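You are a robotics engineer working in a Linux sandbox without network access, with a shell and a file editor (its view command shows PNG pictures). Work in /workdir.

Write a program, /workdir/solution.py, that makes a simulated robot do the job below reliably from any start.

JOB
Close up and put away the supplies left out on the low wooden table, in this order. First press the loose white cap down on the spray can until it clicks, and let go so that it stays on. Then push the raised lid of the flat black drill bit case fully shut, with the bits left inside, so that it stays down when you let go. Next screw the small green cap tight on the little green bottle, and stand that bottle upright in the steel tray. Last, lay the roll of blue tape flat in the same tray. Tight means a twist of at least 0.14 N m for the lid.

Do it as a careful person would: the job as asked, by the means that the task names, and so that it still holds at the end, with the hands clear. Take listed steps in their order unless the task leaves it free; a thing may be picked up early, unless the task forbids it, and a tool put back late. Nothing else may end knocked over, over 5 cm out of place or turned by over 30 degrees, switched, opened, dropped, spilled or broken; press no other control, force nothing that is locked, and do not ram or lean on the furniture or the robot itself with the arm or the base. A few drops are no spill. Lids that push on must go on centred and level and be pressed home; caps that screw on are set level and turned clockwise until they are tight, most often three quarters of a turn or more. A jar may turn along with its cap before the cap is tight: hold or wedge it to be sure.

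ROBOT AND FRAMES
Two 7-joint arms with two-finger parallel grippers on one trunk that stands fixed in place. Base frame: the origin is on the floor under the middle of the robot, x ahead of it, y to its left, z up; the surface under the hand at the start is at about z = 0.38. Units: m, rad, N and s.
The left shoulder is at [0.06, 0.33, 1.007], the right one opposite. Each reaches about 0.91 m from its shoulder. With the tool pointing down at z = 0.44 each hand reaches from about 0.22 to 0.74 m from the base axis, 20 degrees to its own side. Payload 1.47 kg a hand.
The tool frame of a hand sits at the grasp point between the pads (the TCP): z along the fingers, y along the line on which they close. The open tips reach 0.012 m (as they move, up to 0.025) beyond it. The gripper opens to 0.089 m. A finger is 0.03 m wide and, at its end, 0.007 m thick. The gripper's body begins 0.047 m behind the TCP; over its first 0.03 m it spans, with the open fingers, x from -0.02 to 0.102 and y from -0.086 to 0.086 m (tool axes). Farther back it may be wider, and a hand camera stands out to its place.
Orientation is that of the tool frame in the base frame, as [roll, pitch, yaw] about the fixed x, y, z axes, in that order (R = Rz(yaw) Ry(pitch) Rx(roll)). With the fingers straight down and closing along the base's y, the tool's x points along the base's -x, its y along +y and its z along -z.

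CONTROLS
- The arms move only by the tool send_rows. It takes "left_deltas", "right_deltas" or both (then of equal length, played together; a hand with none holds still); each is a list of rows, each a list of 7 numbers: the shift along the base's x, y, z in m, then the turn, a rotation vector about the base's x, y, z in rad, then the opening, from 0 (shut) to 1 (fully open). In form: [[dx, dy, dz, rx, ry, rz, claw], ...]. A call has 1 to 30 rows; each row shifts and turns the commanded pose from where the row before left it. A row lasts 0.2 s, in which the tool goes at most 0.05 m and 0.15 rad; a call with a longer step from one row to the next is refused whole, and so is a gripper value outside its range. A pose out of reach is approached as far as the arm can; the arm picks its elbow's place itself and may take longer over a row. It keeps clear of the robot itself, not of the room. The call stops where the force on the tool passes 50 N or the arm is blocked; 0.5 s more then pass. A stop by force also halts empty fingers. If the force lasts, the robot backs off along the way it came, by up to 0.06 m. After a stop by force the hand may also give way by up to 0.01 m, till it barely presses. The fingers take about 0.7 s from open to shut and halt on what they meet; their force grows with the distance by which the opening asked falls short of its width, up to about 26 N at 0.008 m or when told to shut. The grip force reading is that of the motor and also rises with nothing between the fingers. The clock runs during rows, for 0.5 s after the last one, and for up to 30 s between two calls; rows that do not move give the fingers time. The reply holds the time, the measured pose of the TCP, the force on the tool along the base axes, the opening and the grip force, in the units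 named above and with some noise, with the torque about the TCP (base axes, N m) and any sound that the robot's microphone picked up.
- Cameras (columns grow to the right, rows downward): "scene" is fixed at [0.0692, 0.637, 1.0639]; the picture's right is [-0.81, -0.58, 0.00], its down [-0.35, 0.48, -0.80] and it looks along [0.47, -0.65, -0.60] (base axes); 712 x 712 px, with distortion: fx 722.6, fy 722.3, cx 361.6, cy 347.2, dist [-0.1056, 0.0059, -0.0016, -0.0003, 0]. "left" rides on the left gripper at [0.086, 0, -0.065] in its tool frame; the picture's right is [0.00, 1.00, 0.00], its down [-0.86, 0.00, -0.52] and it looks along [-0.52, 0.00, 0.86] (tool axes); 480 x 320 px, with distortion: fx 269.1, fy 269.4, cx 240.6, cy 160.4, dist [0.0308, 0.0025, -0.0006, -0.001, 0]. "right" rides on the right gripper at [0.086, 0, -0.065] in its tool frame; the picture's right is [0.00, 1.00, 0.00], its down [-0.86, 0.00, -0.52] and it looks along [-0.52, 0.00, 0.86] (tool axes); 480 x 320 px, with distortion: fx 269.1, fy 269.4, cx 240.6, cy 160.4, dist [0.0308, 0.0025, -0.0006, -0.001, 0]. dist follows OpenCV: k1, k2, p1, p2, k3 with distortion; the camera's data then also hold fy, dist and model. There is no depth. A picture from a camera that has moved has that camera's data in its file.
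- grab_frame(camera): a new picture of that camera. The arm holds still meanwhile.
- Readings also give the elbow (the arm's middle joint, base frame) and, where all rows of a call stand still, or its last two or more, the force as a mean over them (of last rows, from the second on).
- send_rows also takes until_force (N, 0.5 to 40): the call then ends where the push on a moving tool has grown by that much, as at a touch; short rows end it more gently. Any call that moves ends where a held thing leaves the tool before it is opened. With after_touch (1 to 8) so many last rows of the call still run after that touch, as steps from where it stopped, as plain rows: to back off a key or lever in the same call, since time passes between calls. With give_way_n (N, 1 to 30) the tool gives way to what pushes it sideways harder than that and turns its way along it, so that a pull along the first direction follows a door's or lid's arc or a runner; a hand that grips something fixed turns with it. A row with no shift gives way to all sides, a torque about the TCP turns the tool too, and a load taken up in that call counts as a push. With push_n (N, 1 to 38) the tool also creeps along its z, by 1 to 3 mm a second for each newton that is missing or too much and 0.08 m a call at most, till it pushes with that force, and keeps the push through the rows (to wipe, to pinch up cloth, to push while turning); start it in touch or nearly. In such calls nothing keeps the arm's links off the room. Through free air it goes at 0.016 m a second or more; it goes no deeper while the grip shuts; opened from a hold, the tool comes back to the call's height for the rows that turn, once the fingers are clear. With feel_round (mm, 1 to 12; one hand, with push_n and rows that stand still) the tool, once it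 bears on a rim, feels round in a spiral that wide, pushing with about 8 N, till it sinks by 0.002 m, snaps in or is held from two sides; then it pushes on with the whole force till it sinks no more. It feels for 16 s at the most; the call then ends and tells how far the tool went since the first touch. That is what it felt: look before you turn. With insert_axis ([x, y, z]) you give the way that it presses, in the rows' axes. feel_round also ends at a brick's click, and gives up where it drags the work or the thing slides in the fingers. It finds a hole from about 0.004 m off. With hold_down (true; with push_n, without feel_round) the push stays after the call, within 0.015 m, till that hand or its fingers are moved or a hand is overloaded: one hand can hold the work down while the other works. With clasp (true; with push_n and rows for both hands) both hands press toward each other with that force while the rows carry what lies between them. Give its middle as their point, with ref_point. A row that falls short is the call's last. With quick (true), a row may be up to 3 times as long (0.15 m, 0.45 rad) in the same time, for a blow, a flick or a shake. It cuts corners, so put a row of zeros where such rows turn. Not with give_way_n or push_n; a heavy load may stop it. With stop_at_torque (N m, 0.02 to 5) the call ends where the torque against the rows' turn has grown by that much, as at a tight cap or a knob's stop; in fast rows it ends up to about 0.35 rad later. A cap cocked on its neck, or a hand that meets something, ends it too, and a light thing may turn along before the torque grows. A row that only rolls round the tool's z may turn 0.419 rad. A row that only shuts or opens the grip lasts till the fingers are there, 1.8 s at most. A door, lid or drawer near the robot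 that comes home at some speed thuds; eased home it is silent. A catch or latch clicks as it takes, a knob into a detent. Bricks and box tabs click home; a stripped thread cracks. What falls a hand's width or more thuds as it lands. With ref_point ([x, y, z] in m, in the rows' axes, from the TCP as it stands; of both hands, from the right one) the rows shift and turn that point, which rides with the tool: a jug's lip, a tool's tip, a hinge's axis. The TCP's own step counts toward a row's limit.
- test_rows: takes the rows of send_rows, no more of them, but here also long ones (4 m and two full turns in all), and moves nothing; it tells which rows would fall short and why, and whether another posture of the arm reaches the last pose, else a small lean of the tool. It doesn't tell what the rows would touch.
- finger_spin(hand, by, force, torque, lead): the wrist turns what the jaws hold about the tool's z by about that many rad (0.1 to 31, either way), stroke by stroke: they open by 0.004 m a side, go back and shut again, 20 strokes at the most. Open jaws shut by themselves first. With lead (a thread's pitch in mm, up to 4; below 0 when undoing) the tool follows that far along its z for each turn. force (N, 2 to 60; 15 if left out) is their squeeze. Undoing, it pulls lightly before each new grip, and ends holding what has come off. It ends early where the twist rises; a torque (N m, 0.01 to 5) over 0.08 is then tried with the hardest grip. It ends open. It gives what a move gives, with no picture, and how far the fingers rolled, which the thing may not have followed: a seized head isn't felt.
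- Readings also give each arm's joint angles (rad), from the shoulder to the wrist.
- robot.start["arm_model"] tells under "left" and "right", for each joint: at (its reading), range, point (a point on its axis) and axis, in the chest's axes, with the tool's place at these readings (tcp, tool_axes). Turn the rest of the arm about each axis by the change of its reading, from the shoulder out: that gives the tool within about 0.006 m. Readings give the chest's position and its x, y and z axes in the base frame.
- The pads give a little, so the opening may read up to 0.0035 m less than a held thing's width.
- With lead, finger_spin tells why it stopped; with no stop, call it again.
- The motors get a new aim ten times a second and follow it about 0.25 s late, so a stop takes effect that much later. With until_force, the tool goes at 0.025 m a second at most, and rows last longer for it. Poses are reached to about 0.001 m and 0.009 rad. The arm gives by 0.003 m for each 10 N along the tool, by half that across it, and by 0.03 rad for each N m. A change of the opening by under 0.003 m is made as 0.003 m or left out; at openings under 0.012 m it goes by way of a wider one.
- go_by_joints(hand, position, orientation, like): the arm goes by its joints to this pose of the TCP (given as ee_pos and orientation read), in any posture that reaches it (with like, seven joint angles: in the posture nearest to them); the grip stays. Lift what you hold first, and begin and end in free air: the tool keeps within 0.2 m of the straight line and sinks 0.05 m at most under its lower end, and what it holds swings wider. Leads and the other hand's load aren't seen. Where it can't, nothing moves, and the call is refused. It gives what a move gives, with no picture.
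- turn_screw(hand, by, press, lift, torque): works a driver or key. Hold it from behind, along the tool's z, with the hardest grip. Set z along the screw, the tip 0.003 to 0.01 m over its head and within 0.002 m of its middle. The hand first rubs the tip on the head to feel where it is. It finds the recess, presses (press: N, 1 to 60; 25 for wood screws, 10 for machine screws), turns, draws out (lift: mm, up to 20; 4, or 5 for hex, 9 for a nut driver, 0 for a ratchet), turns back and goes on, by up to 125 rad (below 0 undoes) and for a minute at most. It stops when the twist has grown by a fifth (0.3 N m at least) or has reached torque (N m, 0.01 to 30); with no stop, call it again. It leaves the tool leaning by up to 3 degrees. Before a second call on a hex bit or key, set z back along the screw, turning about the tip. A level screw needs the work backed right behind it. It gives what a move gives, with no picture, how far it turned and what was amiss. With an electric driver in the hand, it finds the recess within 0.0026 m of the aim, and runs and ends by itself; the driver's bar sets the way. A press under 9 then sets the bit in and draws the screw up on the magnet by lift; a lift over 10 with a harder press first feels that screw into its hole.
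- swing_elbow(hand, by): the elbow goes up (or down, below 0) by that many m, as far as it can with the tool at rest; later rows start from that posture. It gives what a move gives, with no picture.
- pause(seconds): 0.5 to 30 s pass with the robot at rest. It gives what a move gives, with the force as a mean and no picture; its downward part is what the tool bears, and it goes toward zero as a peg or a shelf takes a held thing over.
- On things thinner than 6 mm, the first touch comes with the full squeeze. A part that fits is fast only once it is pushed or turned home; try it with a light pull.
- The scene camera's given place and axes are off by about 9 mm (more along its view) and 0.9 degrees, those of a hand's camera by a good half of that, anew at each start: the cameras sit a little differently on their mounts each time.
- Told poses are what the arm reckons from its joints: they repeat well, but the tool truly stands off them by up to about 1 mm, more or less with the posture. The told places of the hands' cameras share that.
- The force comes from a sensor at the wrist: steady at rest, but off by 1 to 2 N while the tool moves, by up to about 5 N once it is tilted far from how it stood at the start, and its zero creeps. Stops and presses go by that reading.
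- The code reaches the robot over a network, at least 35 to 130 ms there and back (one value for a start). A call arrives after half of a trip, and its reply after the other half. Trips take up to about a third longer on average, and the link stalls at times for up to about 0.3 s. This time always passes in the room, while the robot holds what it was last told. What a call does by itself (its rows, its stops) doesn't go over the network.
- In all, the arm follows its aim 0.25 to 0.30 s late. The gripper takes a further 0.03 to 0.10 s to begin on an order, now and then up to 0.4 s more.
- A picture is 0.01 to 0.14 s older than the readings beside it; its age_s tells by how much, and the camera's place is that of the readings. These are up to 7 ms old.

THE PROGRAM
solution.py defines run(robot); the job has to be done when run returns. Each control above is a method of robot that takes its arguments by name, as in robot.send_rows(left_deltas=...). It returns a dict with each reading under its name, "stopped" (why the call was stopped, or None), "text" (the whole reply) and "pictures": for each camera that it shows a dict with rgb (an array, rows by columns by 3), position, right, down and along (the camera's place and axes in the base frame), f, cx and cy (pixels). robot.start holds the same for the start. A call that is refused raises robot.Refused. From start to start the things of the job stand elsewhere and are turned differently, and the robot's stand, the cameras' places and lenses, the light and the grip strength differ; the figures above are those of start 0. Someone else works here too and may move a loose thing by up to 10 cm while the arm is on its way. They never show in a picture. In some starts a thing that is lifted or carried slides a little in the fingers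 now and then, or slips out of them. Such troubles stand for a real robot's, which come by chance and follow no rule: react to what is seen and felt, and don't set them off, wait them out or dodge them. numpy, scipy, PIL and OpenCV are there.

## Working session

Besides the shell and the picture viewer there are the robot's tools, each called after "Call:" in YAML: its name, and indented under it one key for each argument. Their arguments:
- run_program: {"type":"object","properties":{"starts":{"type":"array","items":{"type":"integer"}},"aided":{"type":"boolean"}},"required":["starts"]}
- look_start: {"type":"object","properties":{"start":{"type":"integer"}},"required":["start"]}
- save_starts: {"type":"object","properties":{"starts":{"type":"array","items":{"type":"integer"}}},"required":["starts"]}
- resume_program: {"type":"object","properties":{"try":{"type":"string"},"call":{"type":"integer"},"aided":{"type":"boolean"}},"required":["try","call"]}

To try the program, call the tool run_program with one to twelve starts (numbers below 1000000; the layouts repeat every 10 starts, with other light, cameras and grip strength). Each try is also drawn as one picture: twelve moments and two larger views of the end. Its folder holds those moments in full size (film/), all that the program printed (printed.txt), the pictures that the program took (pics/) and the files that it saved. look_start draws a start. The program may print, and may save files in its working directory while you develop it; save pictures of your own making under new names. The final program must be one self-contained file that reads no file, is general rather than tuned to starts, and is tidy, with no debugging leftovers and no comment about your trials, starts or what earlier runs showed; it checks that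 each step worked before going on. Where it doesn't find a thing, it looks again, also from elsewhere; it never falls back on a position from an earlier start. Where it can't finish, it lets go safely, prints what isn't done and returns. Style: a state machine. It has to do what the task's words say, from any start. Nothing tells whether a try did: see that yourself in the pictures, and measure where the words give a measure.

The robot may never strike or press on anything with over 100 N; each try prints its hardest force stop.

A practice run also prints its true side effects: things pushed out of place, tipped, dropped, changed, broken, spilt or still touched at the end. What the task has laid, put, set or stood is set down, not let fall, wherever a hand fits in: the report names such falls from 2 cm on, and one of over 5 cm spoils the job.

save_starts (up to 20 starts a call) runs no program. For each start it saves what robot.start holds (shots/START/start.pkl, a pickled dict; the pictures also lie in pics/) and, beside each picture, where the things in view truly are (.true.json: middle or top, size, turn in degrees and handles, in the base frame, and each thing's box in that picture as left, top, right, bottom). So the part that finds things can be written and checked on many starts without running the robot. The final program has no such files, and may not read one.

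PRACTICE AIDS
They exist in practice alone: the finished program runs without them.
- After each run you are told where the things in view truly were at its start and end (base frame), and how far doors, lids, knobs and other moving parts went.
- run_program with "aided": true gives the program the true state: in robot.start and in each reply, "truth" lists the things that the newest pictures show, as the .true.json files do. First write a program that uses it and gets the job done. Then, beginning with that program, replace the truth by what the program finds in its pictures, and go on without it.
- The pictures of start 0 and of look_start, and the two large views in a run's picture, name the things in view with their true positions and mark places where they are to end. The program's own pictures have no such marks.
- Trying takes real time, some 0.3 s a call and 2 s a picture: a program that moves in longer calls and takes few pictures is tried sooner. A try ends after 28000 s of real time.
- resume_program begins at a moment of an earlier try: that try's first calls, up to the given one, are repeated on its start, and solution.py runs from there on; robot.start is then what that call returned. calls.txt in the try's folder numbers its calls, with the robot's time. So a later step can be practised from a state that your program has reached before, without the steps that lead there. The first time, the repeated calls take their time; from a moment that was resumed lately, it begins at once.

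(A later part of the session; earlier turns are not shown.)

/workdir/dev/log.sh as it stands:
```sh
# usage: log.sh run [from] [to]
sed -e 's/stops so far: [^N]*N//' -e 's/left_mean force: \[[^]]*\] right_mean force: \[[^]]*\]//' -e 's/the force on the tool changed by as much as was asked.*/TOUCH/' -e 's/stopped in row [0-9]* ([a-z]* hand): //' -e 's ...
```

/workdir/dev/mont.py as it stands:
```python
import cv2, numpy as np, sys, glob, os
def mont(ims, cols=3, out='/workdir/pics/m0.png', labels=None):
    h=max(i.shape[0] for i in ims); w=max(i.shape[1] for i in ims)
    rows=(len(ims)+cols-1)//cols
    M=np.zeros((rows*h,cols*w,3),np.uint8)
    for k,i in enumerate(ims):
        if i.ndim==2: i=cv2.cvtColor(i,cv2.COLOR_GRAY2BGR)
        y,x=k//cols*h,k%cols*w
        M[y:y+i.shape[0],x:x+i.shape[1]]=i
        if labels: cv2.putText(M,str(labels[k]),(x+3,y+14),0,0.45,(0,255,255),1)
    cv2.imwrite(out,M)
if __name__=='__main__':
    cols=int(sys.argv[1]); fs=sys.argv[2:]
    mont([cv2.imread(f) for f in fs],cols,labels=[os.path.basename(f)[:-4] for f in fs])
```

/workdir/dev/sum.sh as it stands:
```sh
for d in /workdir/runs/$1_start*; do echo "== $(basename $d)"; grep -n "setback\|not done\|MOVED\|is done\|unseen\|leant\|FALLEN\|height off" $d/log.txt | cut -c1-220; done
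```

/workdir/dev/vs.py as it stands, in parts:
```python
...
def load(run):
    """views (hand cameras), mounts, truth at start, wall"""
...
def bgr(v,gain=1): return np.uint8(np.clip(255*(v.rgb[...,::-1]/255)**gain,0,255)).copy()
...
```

Call:
run_program:
  starts: [50,51,52,53,54,55,56,57,58,59,43,46]
  aided: true

```text
start 50: the program ran to its end; ended at 404 s after 283 calls; force stops 0; side effects: none; picture: runs/026_start50/film.png
truly, at the start (base frame, m): spray can middle [0.383, -0.396, 0.469], turned 67.0 degrees; drill bit case lid middle [0.545, 0.01, 0.428], turned to 100.0 degrees (shut 0.0, open 120.0); empty oil bottle middle [0.7, 0.169, 0.444], turned -156.0 degrees; bolt dish top [0.311, 0.009, 0.384], turned -5.0 degrees; insulating tape middle [0.409, 0.137, 0.389], turned -175.0 degrees; lid middle [0.28, -0.17, 0.406], turned -90.0 degrees; drill bit middle [0.496, 0.02, 0.387], turned -90.0 degrees; drill bit middle [0.51, 0.015, 0.387], turned -90.0 degrees; job sheet middle [0.556, 0.135, 0.381], its own corners [[0.511, 0.214, 0.38], [0.466, 0.119, 0.381], [0.6, 0.057, 0.38], [0.645, 0.152, 0.38]], 100% lying open; box bolt middle [0.324, 0.049, 0.39], turned -40.0 degrees; drill bit case middle [0.51, 0.01, 0.39], turned -90.0 degrees; drill bit middle [0.524, 0.01, 0.387], turned -90.0 degrees; parts tray middle [0.311, 0.009, 0.392], turned -5.0 degrees; lid middle [0.57, 0.25, 0.388], turned -90.0 degrees; box bolt middle [0.274, 0.051, 0.39], turned 31.0 degrees
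truly, at the end (base frame, m): spray can middle [0.383, -0.395, 0.469], turned 67.0 degrees; drill bit case lid middle [0.511, 0.009, 0.403], turned to -0.0 degrees (shut 0.0, open 120.0); empty oil bottle middle [0.265, 0.002, 0.448], turned 153.0 degrees; bolt dish top [0.311, 0.009, 0.384], turned -5.0 degrees; insulating tape middle [0.338, 0.001, 0.393], turned 118.0 degrees; lid middle [0.383, -0.395, 0.553], turned 39.0 degrees; lid middle [0.265, 0.002, 0.508], turned 155.0 degrees; box bolt middle [0.324, 0.049, 0.39], turned -40.0 degrees; job sheet middle [0.556, 0.135, 0.381], its own corners [[0.511, 0.214, 0.38], [0.466, 0.119, 0.381], [0.6, 0.057, 0.38], [0.645, 0.152, 0.38]], 100% lying open; box bolt middle [0.274, 0.051, 0.39], turned 31.0 degrees
truly, parts that move: drill bit case lid turns from 0 (shut) to 120 (open) degrees: 100 at the start, -0 to 100 on the way, -0 at the end

start 51: the program ran to its end; ended at 391 s after 278 calls; force stops 0; side effects: none; picture: runs/026_start51/film.png
truly, at the start (base frame, m): spray can middle [0.518, -0.203, 0.469], turned -45.0 degrees; drill bit case lid middle [0.545, 0.01, 0.428], turned to 100.0 degrees (shut 0.0, open 120.0); empty oil bottle middle [0.678, -0.028, 0.444], turned 129.0 degrees; bolt dish top [0.311, -0.003, 0.384], turned 83.0 degrees; insulating tape middle [0.43, 0.12, 0.389], turned -90.0 degrees; lid middle [0.28, -0.17, 0.406], turned -90.0 degrees; drill bit case middle [0.51, 0.01, 0.39], turned -90.0 degrees; drill bit middle [0.524, 0.01, 0.387], turned -90.0 degrees; drill bit middle [0.51, 0.015, 0.387], turned -90.0 degrees; parts tray middle [0.311, -0.003, 0.392], turned 83.0 degrees; drill bit middle [0.496, 0.02, 0.387], turned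 -90.0 degrees; box bolt middle [0.265, -0.038, 0.39], turned 48.0 degrees; lid middle [0.57, 0.25, 0.388], turned -90.0 degrees; job sheet middle [0.556, 0.135, 0.381], its own corners [[0.511, 0.214, 0.38], [0.466, 0.119, 0.381], [0.6, 0.057, 0.38], [0.645, 0.152, 0.38]], 100% lying open; box bolt middle [0.271, 0.011, 0.39], turned 48.0 degrees
truly, at the end (base frame, m): spray can middle [0.518, -0.205, 0.469], turned -45.0 degrees; drill bit case lid middle [0.51, 0.01, 0.403], turned to -0.0 degrees (shut 0.0, open 120.0); empty oil bottle middle [0.317, -0.049, 0.448], turned 75.0 degrees; bolt dish top [0.311, -0.003, 0.384], turned 83.0 degrees; insulating tape middle [0.316, 0.031, 0.393], turned 172.0 degrees; lid middle [0.518, -0.205, 0.553], turned 13.0 degrees; seat lock hook middle [0.35, 0.64, 0.724], slid to -0.0 (shut 0.0, open 0.012); lid middle [0.317, -0.049, 0.508], turned 122.0 degrees
truly, parts that move: drill bit case lid turns from 0 (shut) to 120 (open) degrees: 100 at the start, -0 to 100 on the way, -0 at the end; seat lock hook slides from 0 (shut) to 12 (open) mm: -0 at the start, -0 to -0 on the way, -0 at the end

start 52: the program ran to its end; ended at 584 s after 389 calls; force stops 0; side effects: none; picture: runs/026_start52/film.png
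truly, at the start (base frame, m): spray can middle [0.37, -0.26, 0.469], turned -153.0 degrees; drill bit case lid middle [0.595, 0.06, 0.428], turned to 100.0 degrees (shut 0.0, open 120.0); empty oil bottle middle [0.72, 0.187, 0.444], turned -28.0 degrees; bolt dish top [0.405, 0.012, 0.384], turned -177.0 degrees; insulating tape middle [0.432, 0.17, 0.389], turned 88.0 degrees; lid middle [0.33, -0.12, 0.406], turned -90.0 degrees; lid middle [0.62, 0.3, 0.388], turned -90.0 degrees; box bolt middle [0.447, -0.027, 0.39], turned 147.0 degrees; job sheet middle [0.606, 0.185, 0.381], its own corners [[0.561, 0.264, 0.38], [0.516, 0.169, 0.381], [0.651, 0.107, 0.38], [0.695, 0.202, 0.38]], 100% lying open; box bolt middle [0.397, -0.03, 0.39], turned 148.0 degrees; parts tray middle [0.405, 0.012, 0.392], turned -177.0 degrees
truly, at the end (base frame, m): spray can middle [0.37, -0.261, 0.469], turned -153.0 degrees; drill bit case lid middle [0.561, 0.058, 0.403], turned to -0.0 degrees (shut 0.0, open 120.0); empty oil bottle middle [0.45, 0.026, 0.448], turned -28.0 degrees; bolt dish top [0.405, 0.012, 0.384], turned -177.0 degrees; insulating tape middle [0.374, 0.02, 0.393], turned 174.0 degrees; lid middle [0.37, -0.261, 0.553], turned -90.0 degrees; lid middle [0.45, 0.026, 0.508], turned 161.0 degrees
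truly, parts that move: drill bit case lid turns from 0 (shut) to 120 (open) degrees: 100 at the start, -0 to 100 on the way, -0 at the end

start 53: the program ran to its end; ended at 561 s after 305 calls; force stops 0; side effects: green bottle tipped; tool pouch was pushed out of place; picture: runs/026_start53/film.png
truly, at the start (base frame, m): spray can middle [0.337, -0.251, 0.469], turned 43.0 degrees; drill bit case lid middle [0.545, 0.11, 0.428], turned to 100.0 degrees (shut 0.0, open 120.0); empty oil bottle middle [0.709, 0.258, 0.444], turned 143.0 degrees; bolt dish top [0.417, -0.084, 0.384], turned -74.0 degrees; insulating tape middle [0.43, 0.22, 0.389], turned -90.0 degrees; box bolt middle [0.459, -0.082, 0.39], turned -109.0 degrees; box bolt middle [0.445, -0.034, 0.39], turned -109.0 degrees; parts tray middle [0.417, -0.084, 0.392], turned -74.0 degrees; drill bit middle [0.496, 0.12, 0.387], turned -90.0 degrees; drill bit middle [0.51, 0.115, 0.387], turned -90.0 degrees; job sheet middle [0.556, 0.235, 0.381], its own corners [[0.511, 0.314, 0.38], [0.466, 0.219, 0.381], [0.601, 0.157, 0.38], [0.645, 0.252, 0.38]], 100% lying open; drill bit case middle [0.51, 0.11, 0.39], turned -90.0 degrees; drill bit middle [0.524, 0.11, 0.387], turned -90.0 degrees; lid middle [0.57, 0.35, 0.388], turned -90.0 degrees; lid middle [0.28, -0.07, 0.406], turned -90.0 degrees
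truly, at the end (base frame, m): spray can middle [0.336, -0.25, 0.469], turned 43.0 degrees; drill bit case lid middle [0.477, 0.138, 0.429], turned to 90.3 degrees (shut 0.0, open 120.0); empty oil bottle middle [0.497, 0.264, 0.402], turned -118.0 degrees; bolt dish top [0.417, -0.084, 0.384], turned -74.0 degrees; insulating tape middle [0.425, 0.224, 0.389], turned -94.0 degrees; lid middle [0.336, -0.25, 0.553], turned -89.0 degrees; parts tray middle [0.417, -0.084, 0.392], turned -74.0 degrees; box bolt middle [0.459, -0.082, 0.39], turned -109.0 degrees; lid middle [0.57, 0.35, 0.388], turned -90.0 degrees; box bolt middle [0.445, -0.034, 0.39], turned -109.0 degrees; job sheet middle [0.556, 0.238, 0.38], its own corners [[0.511, 0.317, 0.38], [0.467, 0.222, 0.381], [0.601, 0.16, 0.38], [0.645, 0.255, 0.38]], 100% lying open
truly, parts that move: drill bit case lid turns from 0 (shut) to 120 (open) degrees: 100 at the start, 82.3 to 103 on the way, 90.3 at the end

start 54: the program ran to its end; ended at 393 s after 291 calls; force stops 0; side effects: none; picture: runs/026_start54/film.png
truly, at the start (base frame, m): spray can middle [0.568, -0.135, 0.469], turned -37.0 degrees; drill bit case lid middle [0.545, 0.06, 0.428], turned to 100.0 degrees (shut 0.0, open 120.0); empty oil bottle middle [0.656, 0.106, 0.444], turned -82.0 degrees; bolt dish top [0.346, 0.022, 0.384], turned -79.0 degrees; insulating tape middle [0.43, 0.17, 0.389], turned -90.0 degrees; lid middle [0.57, 0.3, 0.388], turned -90.0 degrees; job sheet middle [0.556, 0.185, 0.381], its own corners [[0.511, 0.264, 0.38], [0.466, 0.169, 0.381], [0.601, 0.107, 0.38], [0.645, 0.202, 0.38]], 100% lying open; drill bit middle [0.496, 0.07, 0.387], turned -90.0 degrees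; drill bit middle [0.51, 0.065, 0.387], turned -90.0 degrees; box bolt middle [0.379, 0.07, 0.39], turned -114.0 degrees; drill bit middle [0.524, 0.06, 0.387], turned -90.0 degrees; drill bit case middle [0.51, 0.06, 0.39], turned -90.0 degrees; box bolt middle [0.388, 0.021, 0.39], turned -114.0 degrees; parts tray middle [0.346, 0.022, 0.392], turned -79.0 degrees; lid middle [0.28, -0.12, 0.406], turned -90.0 degrees
truly, at the end (base frame, m): spray can middle [0.568, -0.135, 0.469], turned -37.0 degrees; drill bit case lid middle [0.511, 0.062, 0.403], turned to -0.0 degrees (shut 0.0, open 120.0); empty oil bottle middle [0.331, 0.056, 0.448], turned -72.0 degrees; bolt dish top [0.346, 0.022, 0.384], turned -79.0 degrees; insulating tape middle [0.34, -0.008, 0.393], turned -39.0 degrees; lid middle [0.568, -0.135, 0.553], turned -29.0 degrees; seat lock hook middle [0.35, 0.69, 0.724], slid to -0.0 (shut 0.0, open 0.012); lid middle [0.331, 0.056, 0.508], turned -143.0 degrees
truly, parts that move: drill bit case lid turns from 0 (shut) to 120 (open) degrees: 100 at the start, -0 to 100 on the way, -0 at the end; seat lock hook slides from 0 (shut) to 12 (open) mm: -0 at the start, -0 to -0 on the way, -0 at the end

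start 55: the program ran to its end; ended at 403 s after 293 calls; force stops 0; side effects: none; picture: runs/026_start55/film.png
truly, at the start (base frame, m): spray can middle [0.597, -0.023, 0.469], turned -78.0 degrees; drill bit case lid middle [0.545, 0.06, 0.428], turned to 100.0 degrees (shut 0.0, open 120.0); empty oil bottle middle [0.656, 0.16, 0.444], turned 107.0 degrees; bolt dish top [0.356, 0.036, 0.384], turned 92.0 degrees; insulating tape middle [0.43, 0.17, 0.389], turned -90.0 degrees; job sheet middle [0.556, 0.185, 0.381], its own corners [[0.511, 0.264, 0.38], [0.466, 0.169, 0.381], [0.601, 0.107, 0.38], [0.645, 0.202, 0.38]], 100% lying open; drill bit middle [0.496, 0.07, 0.387], turned -90.0 degrees; lid middle [0.57, 0.3, 0.388], turned -90.0 degrees; lid middle [0.28, -0.12, 0.406], turned -90.0 degrees; drill bit middle [0.51, 0.065, 0.387], turned -90.0 degrees; box bolt middle [0.314, 0.044, 0.39], turned 57.0 degrees; parts tray middle [0.356, 0.036, 0.392], turned 92.0 degrees; drill bit case middle [0.51, 0.06, 0.39], turned -90.0 degrees; drill bit middle [0.524, 0.06, 0.387], turned -90.0 degrees; box bolt middle [0.317, -0.006, 0.39], turned 57.0 degrees
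truly, at the end (base frame, m): spray can middle [0.598, -0.023, 0.469], turned -78.0 degrees; drill bit case lid middle [0.512, 0.059, 0.403], turned to -0.0 degrees (shut 0.0, open 120.0); empty oil bottle middle [0.366, -0.009, 0.448], turned 39.0 degrees; bolt dish top [0.356, 0.036, 0.384], turned 92.0 degrees; insulating tape middle [0.357, 0.064, 0.393], turned 47.0 degrees; lid middle [0.366, -0.009, 0.508], turned 155.0 degrees; lid middle [0.598, -0.023, 0.553], turned -4.0 degrees; seat lock hook middle [0.35, 0.69, 0.724], slid to -0.0 (shut 0.0, open 0.012)
truly, parts that move: drill bit case lid turns from 0 (shut) to 120 (open) degrees: 100 at the start, -0 to 100 on the way, -0 at the end; seat lock hook slides from 0 (shut) to 12 (open) mm: -0 at the start, -0 to -0 on the way, -0 at the end

start 56: the program ran to its end; ended at 381 s after 282 calls; force stops 0; side effects: none; picture: runs/026_start56/film.png
truly, at the start (base frame, m): spray can middle [0.498, -0.139, 0.469], turned 89.0 degrees; drill bit case lid middle [0.545, 0.01, 0.428], turned to 100.0 degrees (shut 0.0, open 120.0); empty oil bottle middle [0.685, 0.08, 0.444], turned 95.0 degrees; bolt dish top [0.29, -0.02, 0.384], turned -91.0 degrees; insulating tape middle [0.419, 0.006, 0.389], turned -74.0 degrees; lid middle [0.57, 0.25, 0.388], turned -90.0 degrees; lid middle [0.28, -0.17, 0.406], turned -90.0 degrees; job sheet middle [0.556, 0.135, 0.381], its own corners [[0.511, 0.214, 0.38], [0.466, 0.119, 0.381], [0.6, 0.057, 0.38], [0.645, 0.152, 0.38]], 100% lying open; box bolt middle [0.331, -0.03, 0.39], turned -126.0 degrees; drill bit middle [0.496, 0.02, 0.387], turned -90.0 degrees; drill bit middle [0.51, 0.015, 0.387], turned -90.0 degrees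; drill bit middle [0.524, 0.01, 0.387], turned -90.0 degrees; parts tray middle [0.29, -0.02, 0.392], turned -91.0 degrees; drill bit case middle [0.51, 0.01, 0.39], turned -90.0 degrees; box bolt middle [0.332, 0.02, 0.39], turned -126.0 degrees
truly, at the end (base frame, m): spray can middle [0.496, -0.14, 0.469], turned 89.0 degrees; drill bit case lid middle [0.512, 0.008, 0.403], turned to -0.0 degrees (shut 0.0, open 120.0); empty oil bottle middle [0.29, 0.025, 0.448], turned 122.0 degrees; bolt dish top [0.29, -0.02, 0.384], turned -91.0 degrees; insulating tape middle [0.279, -0.047, 0.393], turned 142.0 degrees; lid middle [0.496, -0.14, 0.553], turned -89.0 degrees; seat lock hook middle [0.35, 0.64, 0.724], slid to -0.0 (shut 0.0, open 0.012); lid middle [0.29, 0.025, 0.508], turned -169.0 degrees
truly, parts that move: drill bit case lid turns from 0 (shut) to 120 (open) degrees: 100 at the start, -0 to 100 on the way, -0 at the end; seat lock hook slides from 0 (shut) to 12 (open) mm: -0 at the start, -0 to -0 on the way, -0 at the end

start 57: the program ran to its end; ended at 413 s after 283 calls; force stops 0; side effects: none; picture: runs/026_start57/film.png
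truly, at the start (base frame, m): spray can middle [0.46, -0.164, 0.469], turned -158.0 degrees; drill bit case lid middle [0.545, 0.11, 0.428], turned to 100.0 degrees (shut 0.0, open 120.0); empty oil bottle middle [0.726, 0.166, 0.444], turned -2.0 degrees; bolt dish top [0.374, 0.085, 0.384], turned 81.0 degrees; insulating tape middle [0.43, 0.22, 0.389], turned -90.0 degrees; lid middle [0.28, -0.07, 0.406], turned -90.0 degrees; box bolt middle [0.327, 0.051, 0.39], turned 46.0 degrees; lid middle [0.57, 0.35, 0.388], turned -90.0 degrees; parts tray middle [0.374, 0.085, 0.392], turned 81.0 degrees; drill bit case middle [0.51, 0.11, 0.39], turned -90.0 degrees; drill bit middle [0.524, 0.11, 0.387], turned -90.0 degrees; box bolt middle [0.335, 0.101, 0.39], turned 46.0 degrees; job sheet middle [0.556, 0.236, 0.381], its own corners [[0.511, 0.314, 0.38], [0.466, 0.219, 0.381], [0.6, 0.157, 0.38], [0.645, 0.252, 0.38]], 100% lying open; drill bit middle [0.51, 0.115, 0.387], turned -90.0 degrees; drill bit middle [0.496, 0.12, 0.387], turned -90.0 degrees
truly, at the end (base frame, m): spray can middle [0.459, -0.165, 0.469], turned -158.0 degrees; drill bit case lid middle [0.512, 0.109, 0.403], turned to -0.0 degrees (shut 0.0, open 120.0); empty oil bottle middle [0.376, 0.04, 0.448], turned -38.0 degrees; bolt dish top [0.374, 0.085, 0.384], turned 81.0 degrees; insulating tape middle [0.379, 0.118, 0.393], turned 47.0 degrees; lid middle [0.459, -0.165, 0.553], turned -65.0 degrees; lid middle [0.376, 0.04, 0.508], turned 162.0 degrees
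truly, parts that move: drill bit case lid turns from 0 (shut) to 120 (open) degrees: 100 at the start, -0 to 100 on the way, -0 at the end

start 58: the program ran to its end; ended at 373 s after 278 calls; force stops 0; side effects: none; picture: runs/026_start58/film.png
truly, at the start (base frame, m): spray can middle [0.598, -0.285, 0.469], turned -28.0 degrees; drill bit case lid middle [0.545, -0.19, 0.428], turned to 100.0 degrees (shut 0.0, open 120.0); empty oil bottle middle [0.726, -0.116, 0.444], turned 1.0 degrees; bolt dish top [0.361, -0.234, 0.384], turned 147.0 degrees; insulating tape middle [0.395, -0.079, 0.389], turned -21.0 degrees; lid middle [0.28, -0.37, 0.406], turned -90.0 degrees; box bolt middle [0.372, -0.291, 0.39], turned 112.0 degrees; box bolt middle [0.331, -0.263, 0.39], turned 112.0 degrees; parts tray middle [0.361, -0.234, 0.392], turned 147.0 degrees; lid middle [0.57, 0.05, 0.388], turned -90.0 degrees; job sheet middle [0.556, -0.064, 0.381], its own corners [[0.511, 0.014, 0.38], [0.466, -0.081, 0.381], [0.6, -0.143, 0.38], [0.645, -0.048, 0.38]], 100% lying open; drill bit case middle [0.51, -0.19, 0.39], turned -90.0 degrees; drill bit middle [0.524, -0.19, 0.387], turned -90.0 degrees; drill bit middle [0.51, -0.185, 0.387], turned -90.0 degrees; drill bit middle [0.496, -0.18, 0.387], turned -90.0 degrees
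truly, at the end (base frame, m): spray can middle [0.598, -0.285, 0.469], turned -28.0 degrees; drill bit case lid middle [0.512, -0.189, 0.403], turned to -0.0 degrees (shut 0.0, open 120.0); empty oil bottle middle [0.402, -0.251, 0.448], turned -24.0 degrees; bolt dish top [0.361, -0.234, 0.384], turned 147.0 degrees; insulating tape middle [0.338, -0.214, 0.393], turned 47.0 degrees; lid middle [0.402, -0.251, 0.508], turned 151.0 degrees; lid middle [0.598, -0.285, 0.553], turned 20.0 degrees; box bolt middle [0.331, -0.263, 0.39], turned 112.0 degrees
truly, parts that move: drill bit case lid turns from 0 (shut) to 120 (open) degrees: 100 at the start, -0 to 100 on the way, -0 at the end

start 59: the program ran to its end; ended at 386 s after 278 calls; force stops 0; side effects: none; picture: runs/026_start59/film.png
truly, at the start (base frame, m): spray can middle [0.502, -0.241, 0.469], turned 53.0 degrees; drill bit case lid middle [0.545, 0.01, 0.428], turned to 100.0 degrees (shut 0.0, open 120.0); empty oil bottle middle [0.665, 0.084, 0.444], turned -69.0 degrees; bolt dish top [0.299, -0.017, 0.384], turned -21.0 degrees; insulating tape middle [0.43, 0.12, 0.389], turned -90.0 degrees; lid middle [0.57, 0.25, 0.388], turned -90.0 degrees; job sheet middle [0.556, 0.135, 0.381], its own corners [[0.511, 0.214, 0.38], [0.466, 0.119, 0.381], [0.6, 0.057, 0.38], [0.645, 0.152, 0.38]], 100% lying open; drill bit middle [0.496, 0.02, 0.387], turned -90.0 degrees; drill bit middle [0.51, 0.015, 0.387], turned -90.0 degrees; drill bit middle [0.524, 0.01, 0.387], turned -90.0 degrees; drill bit case middle [0.51, 0.01, 0.39], turned -90.0 degrees; lid middle [0.28, -0.17, 0.406], turned -90.0 degrees; box bolt middle [0.322, 0.018, 0.39], turned -56.0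 degrees; parts tray middle [0.299, -0.017, 0.392], turned -21.0 degrees; box bolt middle [0.276, 0.036, 0.39], turned -56.0 degrees
truly, at the end (base frame, m): spray can middle [0.502, -0.241, 0.469], turned 54.0 degrees; drill bit case lid middle [0.511, 0.008, 0.403], turned to -0.0 degrees (shut 0.0, open 120.0); empty oil bottle middle [0.253, -0.01, 0.448], turned 59.0 degrees; bolt dish top [0.299, -0.017, 0.384], turned -21.0 degrees; insulating tape middle [0.324, -0.033, 0.393], turned -146.0 degrees; lid middle [0.502, -0.241, 0.553], turned 26.0 degrees; lid middle [0.253, -0.01, 0.508], turned -46.0 degrees
truly, parts that move: drill bit case lid turns from 0 (shut) to 120 (open) degrees: 100 at the start, -0 to 100 on the way, -0 at the end

start 43: the program ran to its end; ended at 393 s after 295 calls; force stops 0; side effects: none; picture: runs/026_start43/film.png
truly, at the start (base frame, m): spray can middle [0.337, -0.251, 0.469], turned 43.0 degrees; drill bit case lid middle [0.545, 0.11, 0.428], turned to 100.0 degrees (shut 0.0, open 120.0); empty oil bottle middle [0.709, 0.258, 0.444], turned 143.0 degrees; bolt dish top [0.417, -0.084, 0.384], turned -74.0 degrees; insulating tape middle [0.43, 0.22, 0.389], turned -90.0 degrees; box bolt middle [0.459, -0.082, 0.39], turned -109.0 degrees; parts tray middle [0.417, -0.084, 0.392], turned -74.0 degrees; box bolt middle [0.445, -0.034, 0.39], turned -109.0 degrees; drill bit middle [0.496, 0.12, 0.387], turned -90.0 degrees; drill bit middle [0.51, 0.115, 0.387], turned -90.0 degrees; job sheet middle [0.556, 0.236, 0.381], its own corners [[0.511, 0.314, 0.38], [0.466, 0.219, 0.381], [0.6, 0.157, 0.38], [0.645, 0.252, 0.38]], 100% lying open; drill bit case middle [0.51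, 0.11, 0.39], turned -90.0 degrees; drill bit middle [0.524, 0.11, 0.387], turned -90.0 degrees; lid middle [0.28, -0.07, 0.406], turned -90.0 degrees; lid middle [0.57, 0.35, 0.388], turned -90.0 degrees
truly, at the end (base frame, m): spray can middle [0.337, -0.251, 0.469], turned 43.0 degrees; drill bit case lid middle [0.511, 0.109, 0.403], turned to -0.0 degrees (shut 0.0, open 120.0); empty oil bottle middle [0.406, -0.034, 0.448], turned 159.0 degrees; bolt dish top [0.417, -0.084, 0.384], turned -74.0 degrees; insulating tape middle [0.415, -0.115, 0.393], turned 160.0 degrees; lid middle [0.337, -0.251, 0.553], turned -89.0 degrees; lid middle [0.406, -0.034, 0.508], turned -139.0 degrees; seat lock hook middle [0.35, 0.74, 0.724], slid to -0.0 (shut 0.0, open 0.012); parts tray middle [0.417, -0.084, 0.392], turned -74.0 degrees; box bolt middle [0.459, -0.082, 0.39], turned -109.0 degrees; box bolt middle [0.445, -0.034, 0.39], turned -109.0 degrees; job sheet middle [0.556, 0.236, 0.381], its own corners [[0.511, 0.314, 0.38], [0.466, 0.219, 0.381], [0.6, 0.157, 0.38], [0.645, 0.252, 0.38]], 100% lying open
truly, parts that move: drill bit case lid turns from 0 (shut) to 120 (open) degrees: 100 at the start, -0 to 100 on the way, -0 at the end; seat lock hook slides from 0 (shut) to 12 (open) mm: -0 at the start, -0 to -0 on the way, -0 at the end

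start 46: the program ran to its end; ended at 541 s after 299 calls; force stops 0; side effects: green bottle tipped; picture: runs/026_start46/film.png
truly, at the start (base frame, m): spray can middle [0.498, -0.139, 0.469], turned 89.0 degrees; drill bit case lid middle [0.545, 0.01, 0.428], turned to 100.0 degrees (shut 0.0, open 120.0); empty oil bottle middle [0.685, 0.08, 0.444], turned 95.0 degrees; bolt dish top [0.29, -0.02, 0.384], turned -91.0 degrees; insulating tape middle [0.419, 0.006, 0.389], turned -74.0 degrees; drill bit case middle [0.51, 0.01, 0.39], turned -90.0 degrees; drill bit middle [0.524, 0.01, 0.387], turned -90.0 degrees; lid middle [0.28, -0.17, 0.406], turned -90.0 degrees; drill bit middle [0.51, 0.015, 0.387], turned -90.0 degrees; drill bit middle [0.496, 0.02, 0.387], turned -90.0 degrees; box bolt middle [0.331, -0.03, 0.39], turned -126.0 degrees; lid middle [0.57, 0.25, 0.388], turned -90.0 degrees; job sheet middle [0.556, 0.136, 0.381], its own corners [[0.511, 0.214, 0.38], [0.466, 0.119, 0.381], [0.6, 0.057, 0.38], [0.645, 0.152, 0.38]], 100% lying open; box bolt middle [0.332, 0.02, 0.39], turned -126.0 degrees; parts tray middle [0.29, -0.02, 0.392], turned -91.0 degrees
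truly, at the end (base frame, m): spray can middle [0.497, -0.14, 0.469], turned 89.0 degrees; drill bit case lid middle [0.549, -0.016, 0.424], turned to 119.9 degrees (shut 0.0, open 120.0); empty oil bottle middle [0.642, 0.041, 0.401], turned 84.0 degrees; bolt dish top [0.29, -0.02, 0.384], turned -91.0 degrees; insulating tape middle [0.419, 0.006, 0.389], turned -74.0 degrees; lid middle [0.497, -0.14, 0.553], turned -82.0 degrees; lid middle [0.57, 0.25, 0.388], turned -90.0 degrees
truly, parts that move: drill bit case lid turns from 0 (shut) to 120 (open) degrees: 100 at the start, 100 to 120 on the way, 119.9 at the end
```

```bash
cd /workdir/dev; sh sum.sh 026 2>&1 | head -60; for r in 53 46; do n=$(grep -n "^shut case" ../runs/026_start$r/log.txt | head -1 | cut -d: -f1); sh log.sh 026_start$r $n $((n+32)) | cut -c1-220; done
```

```text
== 026_start43
418:the job is done
== 026_start46
99:    MOVED drill bit case [0.5106 0.0101 0.38  ] [0.5082 0.0126 0.38  ]
176:  setback: the bottle is not between the fingers
225:  setback: the bottle is not to be seen
266:  setback: the bottle is not to be seen
309:  setback: the bottle is not to be seen
350:  setback: the bottle is not to be seen
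391:  setback: the bottle is not to be seen
397:not done: the drill bit case is not shut
398:not done: the green cap is not tight on the bottle
399:not done: the bottle does not stand in the tray
400:not done: the tape does not lie in the tray
== 026_start50
410:the job is done
== 026_start51
409:the job is done
== 026_start52
49:  setback: the bottle is not to be seen
148:    MOVED drill bit case [0.5606 0.0596 0.38  ] [0.5585 0.0618 0.38  ]
156:    MOVED drill bit case [0.5585 0.0618 0.38  ] [0.5615 0.0604 0.38  ]
164:    MOVED drill bit case [0.5615 0.0604 0.38  ] [0.5587 0.0619 0.38  ]
179:  setback: the lid of the case is not down
544:the job is done
== 026_start53
99:    MOVED drill bit case [0.5097 0.1102 0.38  ] [0.5077 0.1119 0.38  ]
177:  setback: the bottle is not between the fingers
231:  setback: the bottle is not to be seen
272:  setback: the bottle is not to be seen
315:  setback: the bottle is not to be seen
357:  setback: the bottle is not to be seen
398:  setback: the bottle is not to be seen
404:not done: the green cap is not tight on the bottle
405:not done: the bottle does not stand in the tray
406:not done: the tape does not lie in the tray
== 026_start54
419:the job is done
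== 026_start55
422:the job is done
== 026_start56
408:the job is done
== 026_start57
83:    HELD white cap unseen true [-0.9 -0.8 -1.1] tilt 0
406:the job is done
== 026_start58
406:the job is done
== 026_start59
407:the job is done
90 shut case
91 r 104.3 [0.3342,-0.2504,0.6407] yaw -2.85 tilt 0.15 F [0.5,-0.8,-0.1] Tz -0.02 o 0.0883 q [0.3,0.5,-0.0,2.7,0.0,0.1,-0.0]
92 r 109.6 [0.3899,-0.2179,0.7815] yaw -0.22 tilt 0.00 F [-0.1,-0.6,0.0] Tz 0.0 o 0.0883 q [-0.1,-0.0,0.4,2.7,0.0,0.5,-2.6]
93 try drill bit case left cost 0.39 [ 0.5083  0.1102  0.4298 -0.      0.    ]
94 l 112.3 [0.5806,0.1111,0.6402] yaw -0.00 tilt 0.01 F [-0.7,0.0,-0.4] Tz 0.0 o 0.0887 q [0.2,0.9,0.2,1.8,-0.4,0.5,-2.5]
95 l 113.5 [0.5818,0.1102,0.534] yaw -0.00 tilt 0.00 F [-0.2,-0.4,0.2] Tz 0.0 o 0.0887 q [0.2,1.2,0.2,1.6,-0.4,0.4,-2.5]
96 look 14
97 SEE drill bit case reach 0.012 [0.5083 0.1121 0.38  ] yaw 0.01  [ 0.49  0.77  0.54 -0.16  0.06 -0.05  1.    0.57] err [-1.7  2.1]
98 SEE drill bit case reach 0.15 [0.5077 0.1119 0.38  ] yaw 3.14  [ 0.63  0.84  0.15 -0.05  0.5   0.99  1.    0.98] err [-2.3  1.9]
99 MOVED drill bit case [0.5097 0.1102 0.38  ] [0.5077 0.1119 0.38  ]
100 try drill bit case left cost 0.32 [ 0.5092  0.1119  0.4298 -0.      0.    ]
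101 l 118.1 [0.5807,0.111,0.6411] yaw -0.00 tilt 0.00 F [-0.4,-0.1,0.3] Tz 0.0 o 0.0887 q [0.2,0.9,0.2,1.8,-0.4,0.5,-2.5]
102 l 119.5 [0.4356,0.1138,0.6413] yaw -0.00 tilt 0.00 F [-0.6,-0.1,0.1] Tz 0.01 o 0.0887 q [0.3,0.7,0.2,2.3,-0.5,0.2,-2.3]
103 l 120.8 [0.435,0.1122,0.5339] yaw -0.00 tilt 0.00 F [-0.3,-0.2,0.4] Tz 0.01 o 0.0887 q [0.4,1.0,0.0,2.1,-0.5,0.1,-2.2]
104 look 15
105 SEE drill bit case reach 0.012 [0.5106 0.1115 0.38  ] yaw 3.13  [0.52 0.98 0.62 0.29 0.17 0.11 0.88 1.  ] err [0.6 1.5]
106 l 122.5 [0.435,0.1128,0.534] yaw -0.00 tilt 0.00 F [-0.2,-0.2,0.2] Tz 0.0 o 0.0 q [0.4,1.0,0.0,2.1,-0.5,0.0,-2.2]
107 l 125.8 [0.4382,0.1127,0.4741] yaw -0.00 tilt 0.00 F [-0.4,0.0,0.3] Tz 0.0 o 0.0 q [0.4,1.2,0.0,1.9,-0.5,0.0,-2.2]
108 l 130.6 [0.5114,0.1128,0.4411] yaw -0.00 tilt 0.00 F [-0.4,-0.3,0.4] Tz 0.0 o 0.0 q [0.3,1.4,0.1,1.6,-0.5,0.2,-2.4]
109 l 132.1 [0.5118,0.1127,0.4245] yaw -0.00 tilt 0.00 F [-0.3,-0.2,0.5] Tz 0.01 o 0.0 q [0.3,1.4,0.1,1.5,-0.5,0.2,-2.4]
110 l 133.5 [0.5113,0.1128,0.5145] yaw -0.00 tilt 0.00 F [-0.5,0.0,0.4] Tz 0.0 o 0.0 q [0.3,1.1,0.1,1.8,-0.5,0.2,-2.4]
111 l 134.9 [0.5113,0.1127,0.5145] yaw -0.00 tilt 0.00 F [-0.4,0.1,0.3] Tz 0.0 o 0.0887 q [0.3,1.1,0.1,1.8,-0.5,0.2,-2.4]
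112 look 16
113 SEE drill bit case reach 0.012 [0.5108 0.1108 0.38  ] yaw 3.15 closed [ 0.56  1.    0.48  0.22  0.25  0.99  0.59 -0.08] err [0.8 0.8]
114 stage bottle
115 hold [0.4393 0.1098 0.38   0.4841 0.96  ] cost 1.05 rank 3
116 hold [0.4393 0.0898 0.38   0.461  0.96  ] cost 1.08 rank 5
117 hold [0.4393 0.1098 0.38   0.5591 0.96  ] cost 1.11 rank 7
118 grasp left 0.0 cost 1.54 yaws -0.0 -0.0 (np.float64(0.03),array([ 0.4, 1.1, 0. , 2.1,-0.5, 0. ,-2.2]))
119 grasp left 0.15 cost 1.35 yaws -0.0 -0.0 (np.float64(0.01),array([ 0.7, 1.1,-0.2, 2.1,-0.4,-0.2,-2.1]))
120 grasp left 0.3 cost 1.54 yaws -0.0 -0.0 (np.float64(0.0),array([ 0.9, 1.2,-0.3, 2.2,-0.2,-0.4,-2.1]))
121 grasp left 0.45 cost 1.83 yaws -0.0 -0.0 (np.float64(0.01),array([ 1.1, 1.3,-0.4, 2.2, 0.1,-0.6,-2.2]))
122 grasp left 0.6 cost 2.13 yaws -0.0 -0.0 (np.float64(0.01),array([ 1.2, 1.4,-0.4, 2.2, 0.3,-0.7,-2.2]))
90 shut case
91 r 100.8 [0.4967,-0.1405,0.6405] yaw -1.65 tilt 0.15 F [0.1,0.1,0.4] Tz 0.0 o 0.0888 q [0.3,0.7,0.1,2.1,-0.5,0.5,-0.6]
92 r 103.9 [0.3896,-0.2601,0.7816] yaw -0.33 tilt 0.00 F [-0.2,0.0,0.1] Tz 0.01 o 0.0888 q [-0.5,-0.1,0.7,2.7,0.1,0.5,-2.7]
93 try drill bit case left cost 0.65 [ 0.5092  0.0101  0.4298 -0.      0.    ]
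94 l 106.7 [0.5838,0.0109,0.6388] yaw -0.01 tilt 0.00 F [0.3,0.0,0.2] Tz 0.0 o 0.0888 q [0.4,1.0,0.2,1.5,-0.3,0.6,-2.4]
95 l 108.1 [0.5839,0.0112,0.5318] yaw -0.01 tilt 0.00 F [-0.2,0.1,-0.3] Tz 0.01 o 0.0888 q [0.4,1.3,0.2,1.3,-0.4,0.6,-2.4]
96 look 14
97 SEE drill bit case reach 0.012 [0.5088 0.0128 0.38  ] yaw -0.00  [ 0.49  0.86  0.47  0.15 -0.27  0.1   1.    0.47] err [-1.2  2.8]
98 SEE drill bit case reach 0.15 [0.5082 0.0126 0.38  ] yaw 3.14  [0.64 0.89 0.33 0.2  0.2  1.   0.98 0.99] err [-1.8  2.6]
99 MOVED drill bit case [0.5106 0.0101 0.38  ] [0.5082 0.0126 0.38  ]
100 try drill bit case left cost 0.52 [ 0.5097  0.0126  0.4298 -0.      0.    ]
101 l 112.4 [0.5821,0.012,0.6379] yaw -0.01 tilt 0.00 F [-0.5,0.2,-0.6] Tz 0.0 o 0.0888 q [0.3,1.0,0.2,1.5,-0.4,0.6,-2.4]
102 l 114.0 [0.4476,0.0145,0.6388] yaw -0.01 tilt 0.00 F [-0.1,0.1,0.0] Tz 0.0 o 0.0888 q [0.4,0.8,0.2,2.0,-0.4,0.4,-2.2]
103 l 115.4 [0.4478,0.0146,0.5318] yaw -0.01 tilt 0.00 F [-0.1,0.1,0.0] Tz 0.0 o 0.0888 q [0.5,1.1,0.1,1.9,-0.4,0.2,-2.1]
104 look 15
105 SEE drill bit case reach 0.012 [0.5122 0.0113 0.38  ] yaw 3.14 closed [0.59 1.   0.6  0.32 0.08 0.08 0.58 0.59] err [2.2 1.3]
106 l 117.1 [0.4475,0.0146,0.5319] yaw -0.01 tilt 0.00 F [-0.1,0.1,-0.1] Tz 0.0 o 0.0 q [0.5,1.1,0.1,1.9,-0.4,0.2,-2.1]
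107 l 120.4 [0.4511,0.0132,0.4721] yaw -0.01 tilt 0.00 F [0.0,0.1,0.0] Tz 0.0 o 0.0 q [0.5,1.3,0.1,1.7,-0.4,0.2,-2.1]
108 l 124.8 [0.5148,0.0132,0.4395] yaw -0.01 tilt 0.00 F [-0.2,0.1,0.1] Tz 0.01 o 0.0 q [0.5,1.5,0.1,1.3,-0.4,0.3,-2.3]
109 l 126.3 [0.5153,0.0128,0.4233] yaw -0.01 tilt 0.00 F [0.1,-0.1,0.2] Tz 0.0 o 0.0 q [0.5,1.5,0.1,1.3,-0.4,0.4,-2.3]
110 l 127.7 [0.5151,0.0132,0.5128] yaw -0.01 tilt 0.00 F [0.1,-0.1,-0.1] Tz 0.0 o 0.0 q [0.4,1.2,0.1,1.6,-0.4,0.4,-2.3]
111 l 129.1 [0.515,0.0132,0.5127] yaw -0.01 tilt 0.00 F [0.0,0.1,-0.2] Tz 0.0 o 0.0888 q [0.4,1.2,0.2,1.6,-0.4,0.4,-2.3]
112 look 16
113 SEE drill bit case reach 0.012 [0.511  0.0109 0.38  ] yaw 3.14 closed [ 0.64  1.    0.32  0.14  0.22  0.65  0.28 -0.23] err [1.  0.9]
114 stage bottle
115 hold [ 0.5798  0.0492  0.38   -0.1198  0.87  ] cost 3.35 rank 0
116 hold [ 0.5798  0.0492  0.38   -0.0448  0.87  ] cost 3.43 rank 1
117 grasp left 0.15 cost 1.69 yaws -0.0 -0.0 (np.float64(0.24),array([ 0.4, 1.2, 0. , 1.5,-0.5, 0.2,-2.3]))
118 grasp left 0.3 cost 1.73 yaws -0.0 -0.0 (np.float64(0.01),array([ 0.6, 1.2,-0.2, 1.6,-0.5, 0. ,-2.1]))
119 grasp left 0.45 cost 1.96 yaws -0.0 -0.0 (np.float64(0.0),array([ 0.9, 1.3,-0.4, 1.7,-0.4,-0.2,-1.9]))
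120 grasp left 0.6 cost 2.23 yaws -0.0 -0.0 (np.float64(0.01),array([ 1.1, 1.5,-0.6, 1.8,-0.2,-0.3,-1.8]))
121 grasp right 0.45 cost 4.04 yaws 0.45 -0.3 (np.float64(0.3),array([ 0.7, 1.4, 0. , 1.3,-1. , 0.4,-1.2]))
122 grasp right 0.6 cost 3.12 yaws 0.45 -0.3 (np.float64(0.15),array([ 0.7, 1.4, 0. , 1.3,-1.3, 0.5,-0.9]))
```

```bash
cd /workdir/dev && sh log.sh 026_start46 160 177 | cut -c1-170; sh log.sh 026_start52 1 50 | grep -v "^[0-9]* [lr] " | cut -c1-170; python3 - <<'E'
import sys; sys.path.insert(0,'/workdir/dev')
from vs import *
ims=[]
for r,ii in (('026_start53',(14,15,16)),('026_start46',(14,15,16)),('026_start55',(14,15,3))):
    V,M,T,wall=load(r); ims+=[bgr(V[i],.8) for i in ii]
mont(ims,3)
E
```

```text
160 r 159.9 [0.4202,-0.1665,0.7604] yaw -0.12 tilt 0.20 F [-0.2,0.2,0.2] Tz 0.02 o 0.0888 q [-0.2,0.3,0.5,2.4,-0.1,0.7,-2.6]
161 r 160.7 [0.4197,-0.1653,0.7591] yaw -0.13 tilt 0.20 F [-0.2,0.1,0.0] Tz 0.02 o 0.0888 q [-0.2,0.3,0.5,2.4,-0.1,0.7,-2.6]
162 hold [ 0.5791  0.0502  0.38   -0.1178  0.87  ] cost 3.31 rank 0
163 hold [ 0.5791  0.0502  0.38   -0.0428  0.87  ] cost 3.38 rank 1
164 hold [ 0.5791  0.0502  0.38   -0.1928  0.87  ] cost 3.49 rank 2
165 hold [ 0.5791  0.0502  0.38   -0.2678  0.87  ] cost 3.66 rank 3
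166 hold [0.5791 0.0502 0.38   0.0322 0.87  ] cost 3.69 rank 4
167 r 163.8 [0.5403,0.0557,0.6451] yaw -0.72 tilt 0.52 F [-0.4,0.4,0.2] Tz 0.01 o 0.0888 q [0.9,1.0,-0.2,1.5,-0.6,0.7,-1.1]
168 r 165.7 [0.5403,0.0556,0.5958] yaw -0.12 tilt 0.62 F [-0.1,0.8,0.3] Tz -0.04 o 0.0888 q [1.1,1.1,-0.4,1.6,-1.1,0.2,-1.0]
169 look 24
170 SEE bottle reach 0.014 [0.578  0.0493 0.38  ]   [0.73 1.   0.38] err [0.  0.3]
171 r 167.1 [0.5402,0.0552,0.5352] yaw -0.12 tilt 0.72 F [-0.3,-0.1,-0.1] Tz 0.02 o 0.0888 q [1.2,1.4,-0.6,1.5,-1.1,0.1,-0.8]
172 look 25
173 SEE bottle reach 0.014 [0.58   0.0495 0.38  ]   [0.52 1.   0.24] err [2.  0.5]
174 r 172.2 [0.5691,0.0513,0.455] yaw -0.12 tilt 0.87 F [-0.2,-0.3,0.5] Tz 0.03 o 0.0888 q [1.2,1.8,-0.6,1.1,-1.1,0.3,-0.6]
175 r 173.7 [0.5693,0.0515,0.4552] yaw -0.12 tilt 0.87 F [-0.3,0.0,0.3] Tz 0.01 o 0.0 q [1.2,1.8,-0.6,1.1,-1.1,0.3,-0.6]
176 setback: the bottle is not between the fingers
177 recover
1 survey
3 take up [-0.913  0.222  1.     2.62  -0.449  0.438 -2.705] [-0.3962  0.2178  0.5     2.4763 -0.016   0.6505 -2.6358]
6 look 0
8 take up [-0.747  0.269  0.974  2.569 -0.513  0.469 -2.508] [-0.2561  0.2511  0.5     2.4325 -0.0411  0.6651 -2.6146]
11 look 1
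12 wall (np.float32(32.985752),(np.float64(-0.5699999999999992),np.float64(0.6450000000000002)))
14 try view of the table left cost 0.57 [ 0.45  0.08  0.74  1.33 -0.3 ]
16 look 2
17 try view of the table left cost 0.48 [ 0.55    0.12    0.74    3.1951 -0.1   ]
19 look 3
22 take up [-0.183  0.197  0.291  2.482  0.059  0.646 -2.695] [-0.3962  0.2178  0.5     2.4763 -0.016   0.6505 -2.6358]
26 try view of the table right cost 0.55 [ 0.39   -0.08    0.74   -1.2517 -0.3   ]
28 look 4
29 try view of the table right cost 0.49 [ 0.49   -0.12    0.74   -3.1457 -0.1   ]
31 look 5
34 take up [-0.035  0.23   0.286  2.428  0.056  0.674 -2.69 ] [-0.2561  0.2511  0.5     2.4325 -0.0411  0.6651 -2.6146]
38 calibrate 1721 good 714 median 0.78
39 calibrate 1421 good 554 median 0.43
40 calibrate 1131 good 565 median 0.32
41 wall (np.float32(89.73181),(np.float64(-0.5699999999999992),np.float64(0.6480000000000002)))
42 SEE tray reach 0.65 [0.4053 0.011  0.38  ] yaw 0.05  [0.55] err [ 0.3 -1. ]
43 SEE spray can reach 0.65 [ 0.3699 -0.2627  0.38  ]   [0.58 1.   0.42] err [-0.1 -2.7]
44 SEE bottle reach 0.65 [0.7246 0.1848 0.38  ]  closed [0.38 0.72 0.98] err [ 4.6 -2.2]
45 SEE drill bit case reach 0.65 [0.5611 0.0593 0.38  ] yaw -0.01  [0.75 0.4  0.3  0.4  0.38 0.42 1.   0.58] err [ 1.1 -0.7]
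46 SEE tape reach 0.65 [0.4323 0.1698 0.38  ]   [0.87] err [ 0.3 -0.2]
47 SEE green cap reach 0.65 [0.621  0.3002 0.38  ]   [0.79] err [1.  0.2]
48 SEE white cap reach 0.65 [ 0.3294 -0.1215  0.38  ]   [0.55] err [-0.6 -1.5]
49 setback: the bottle is not to be seen
50 recover
```

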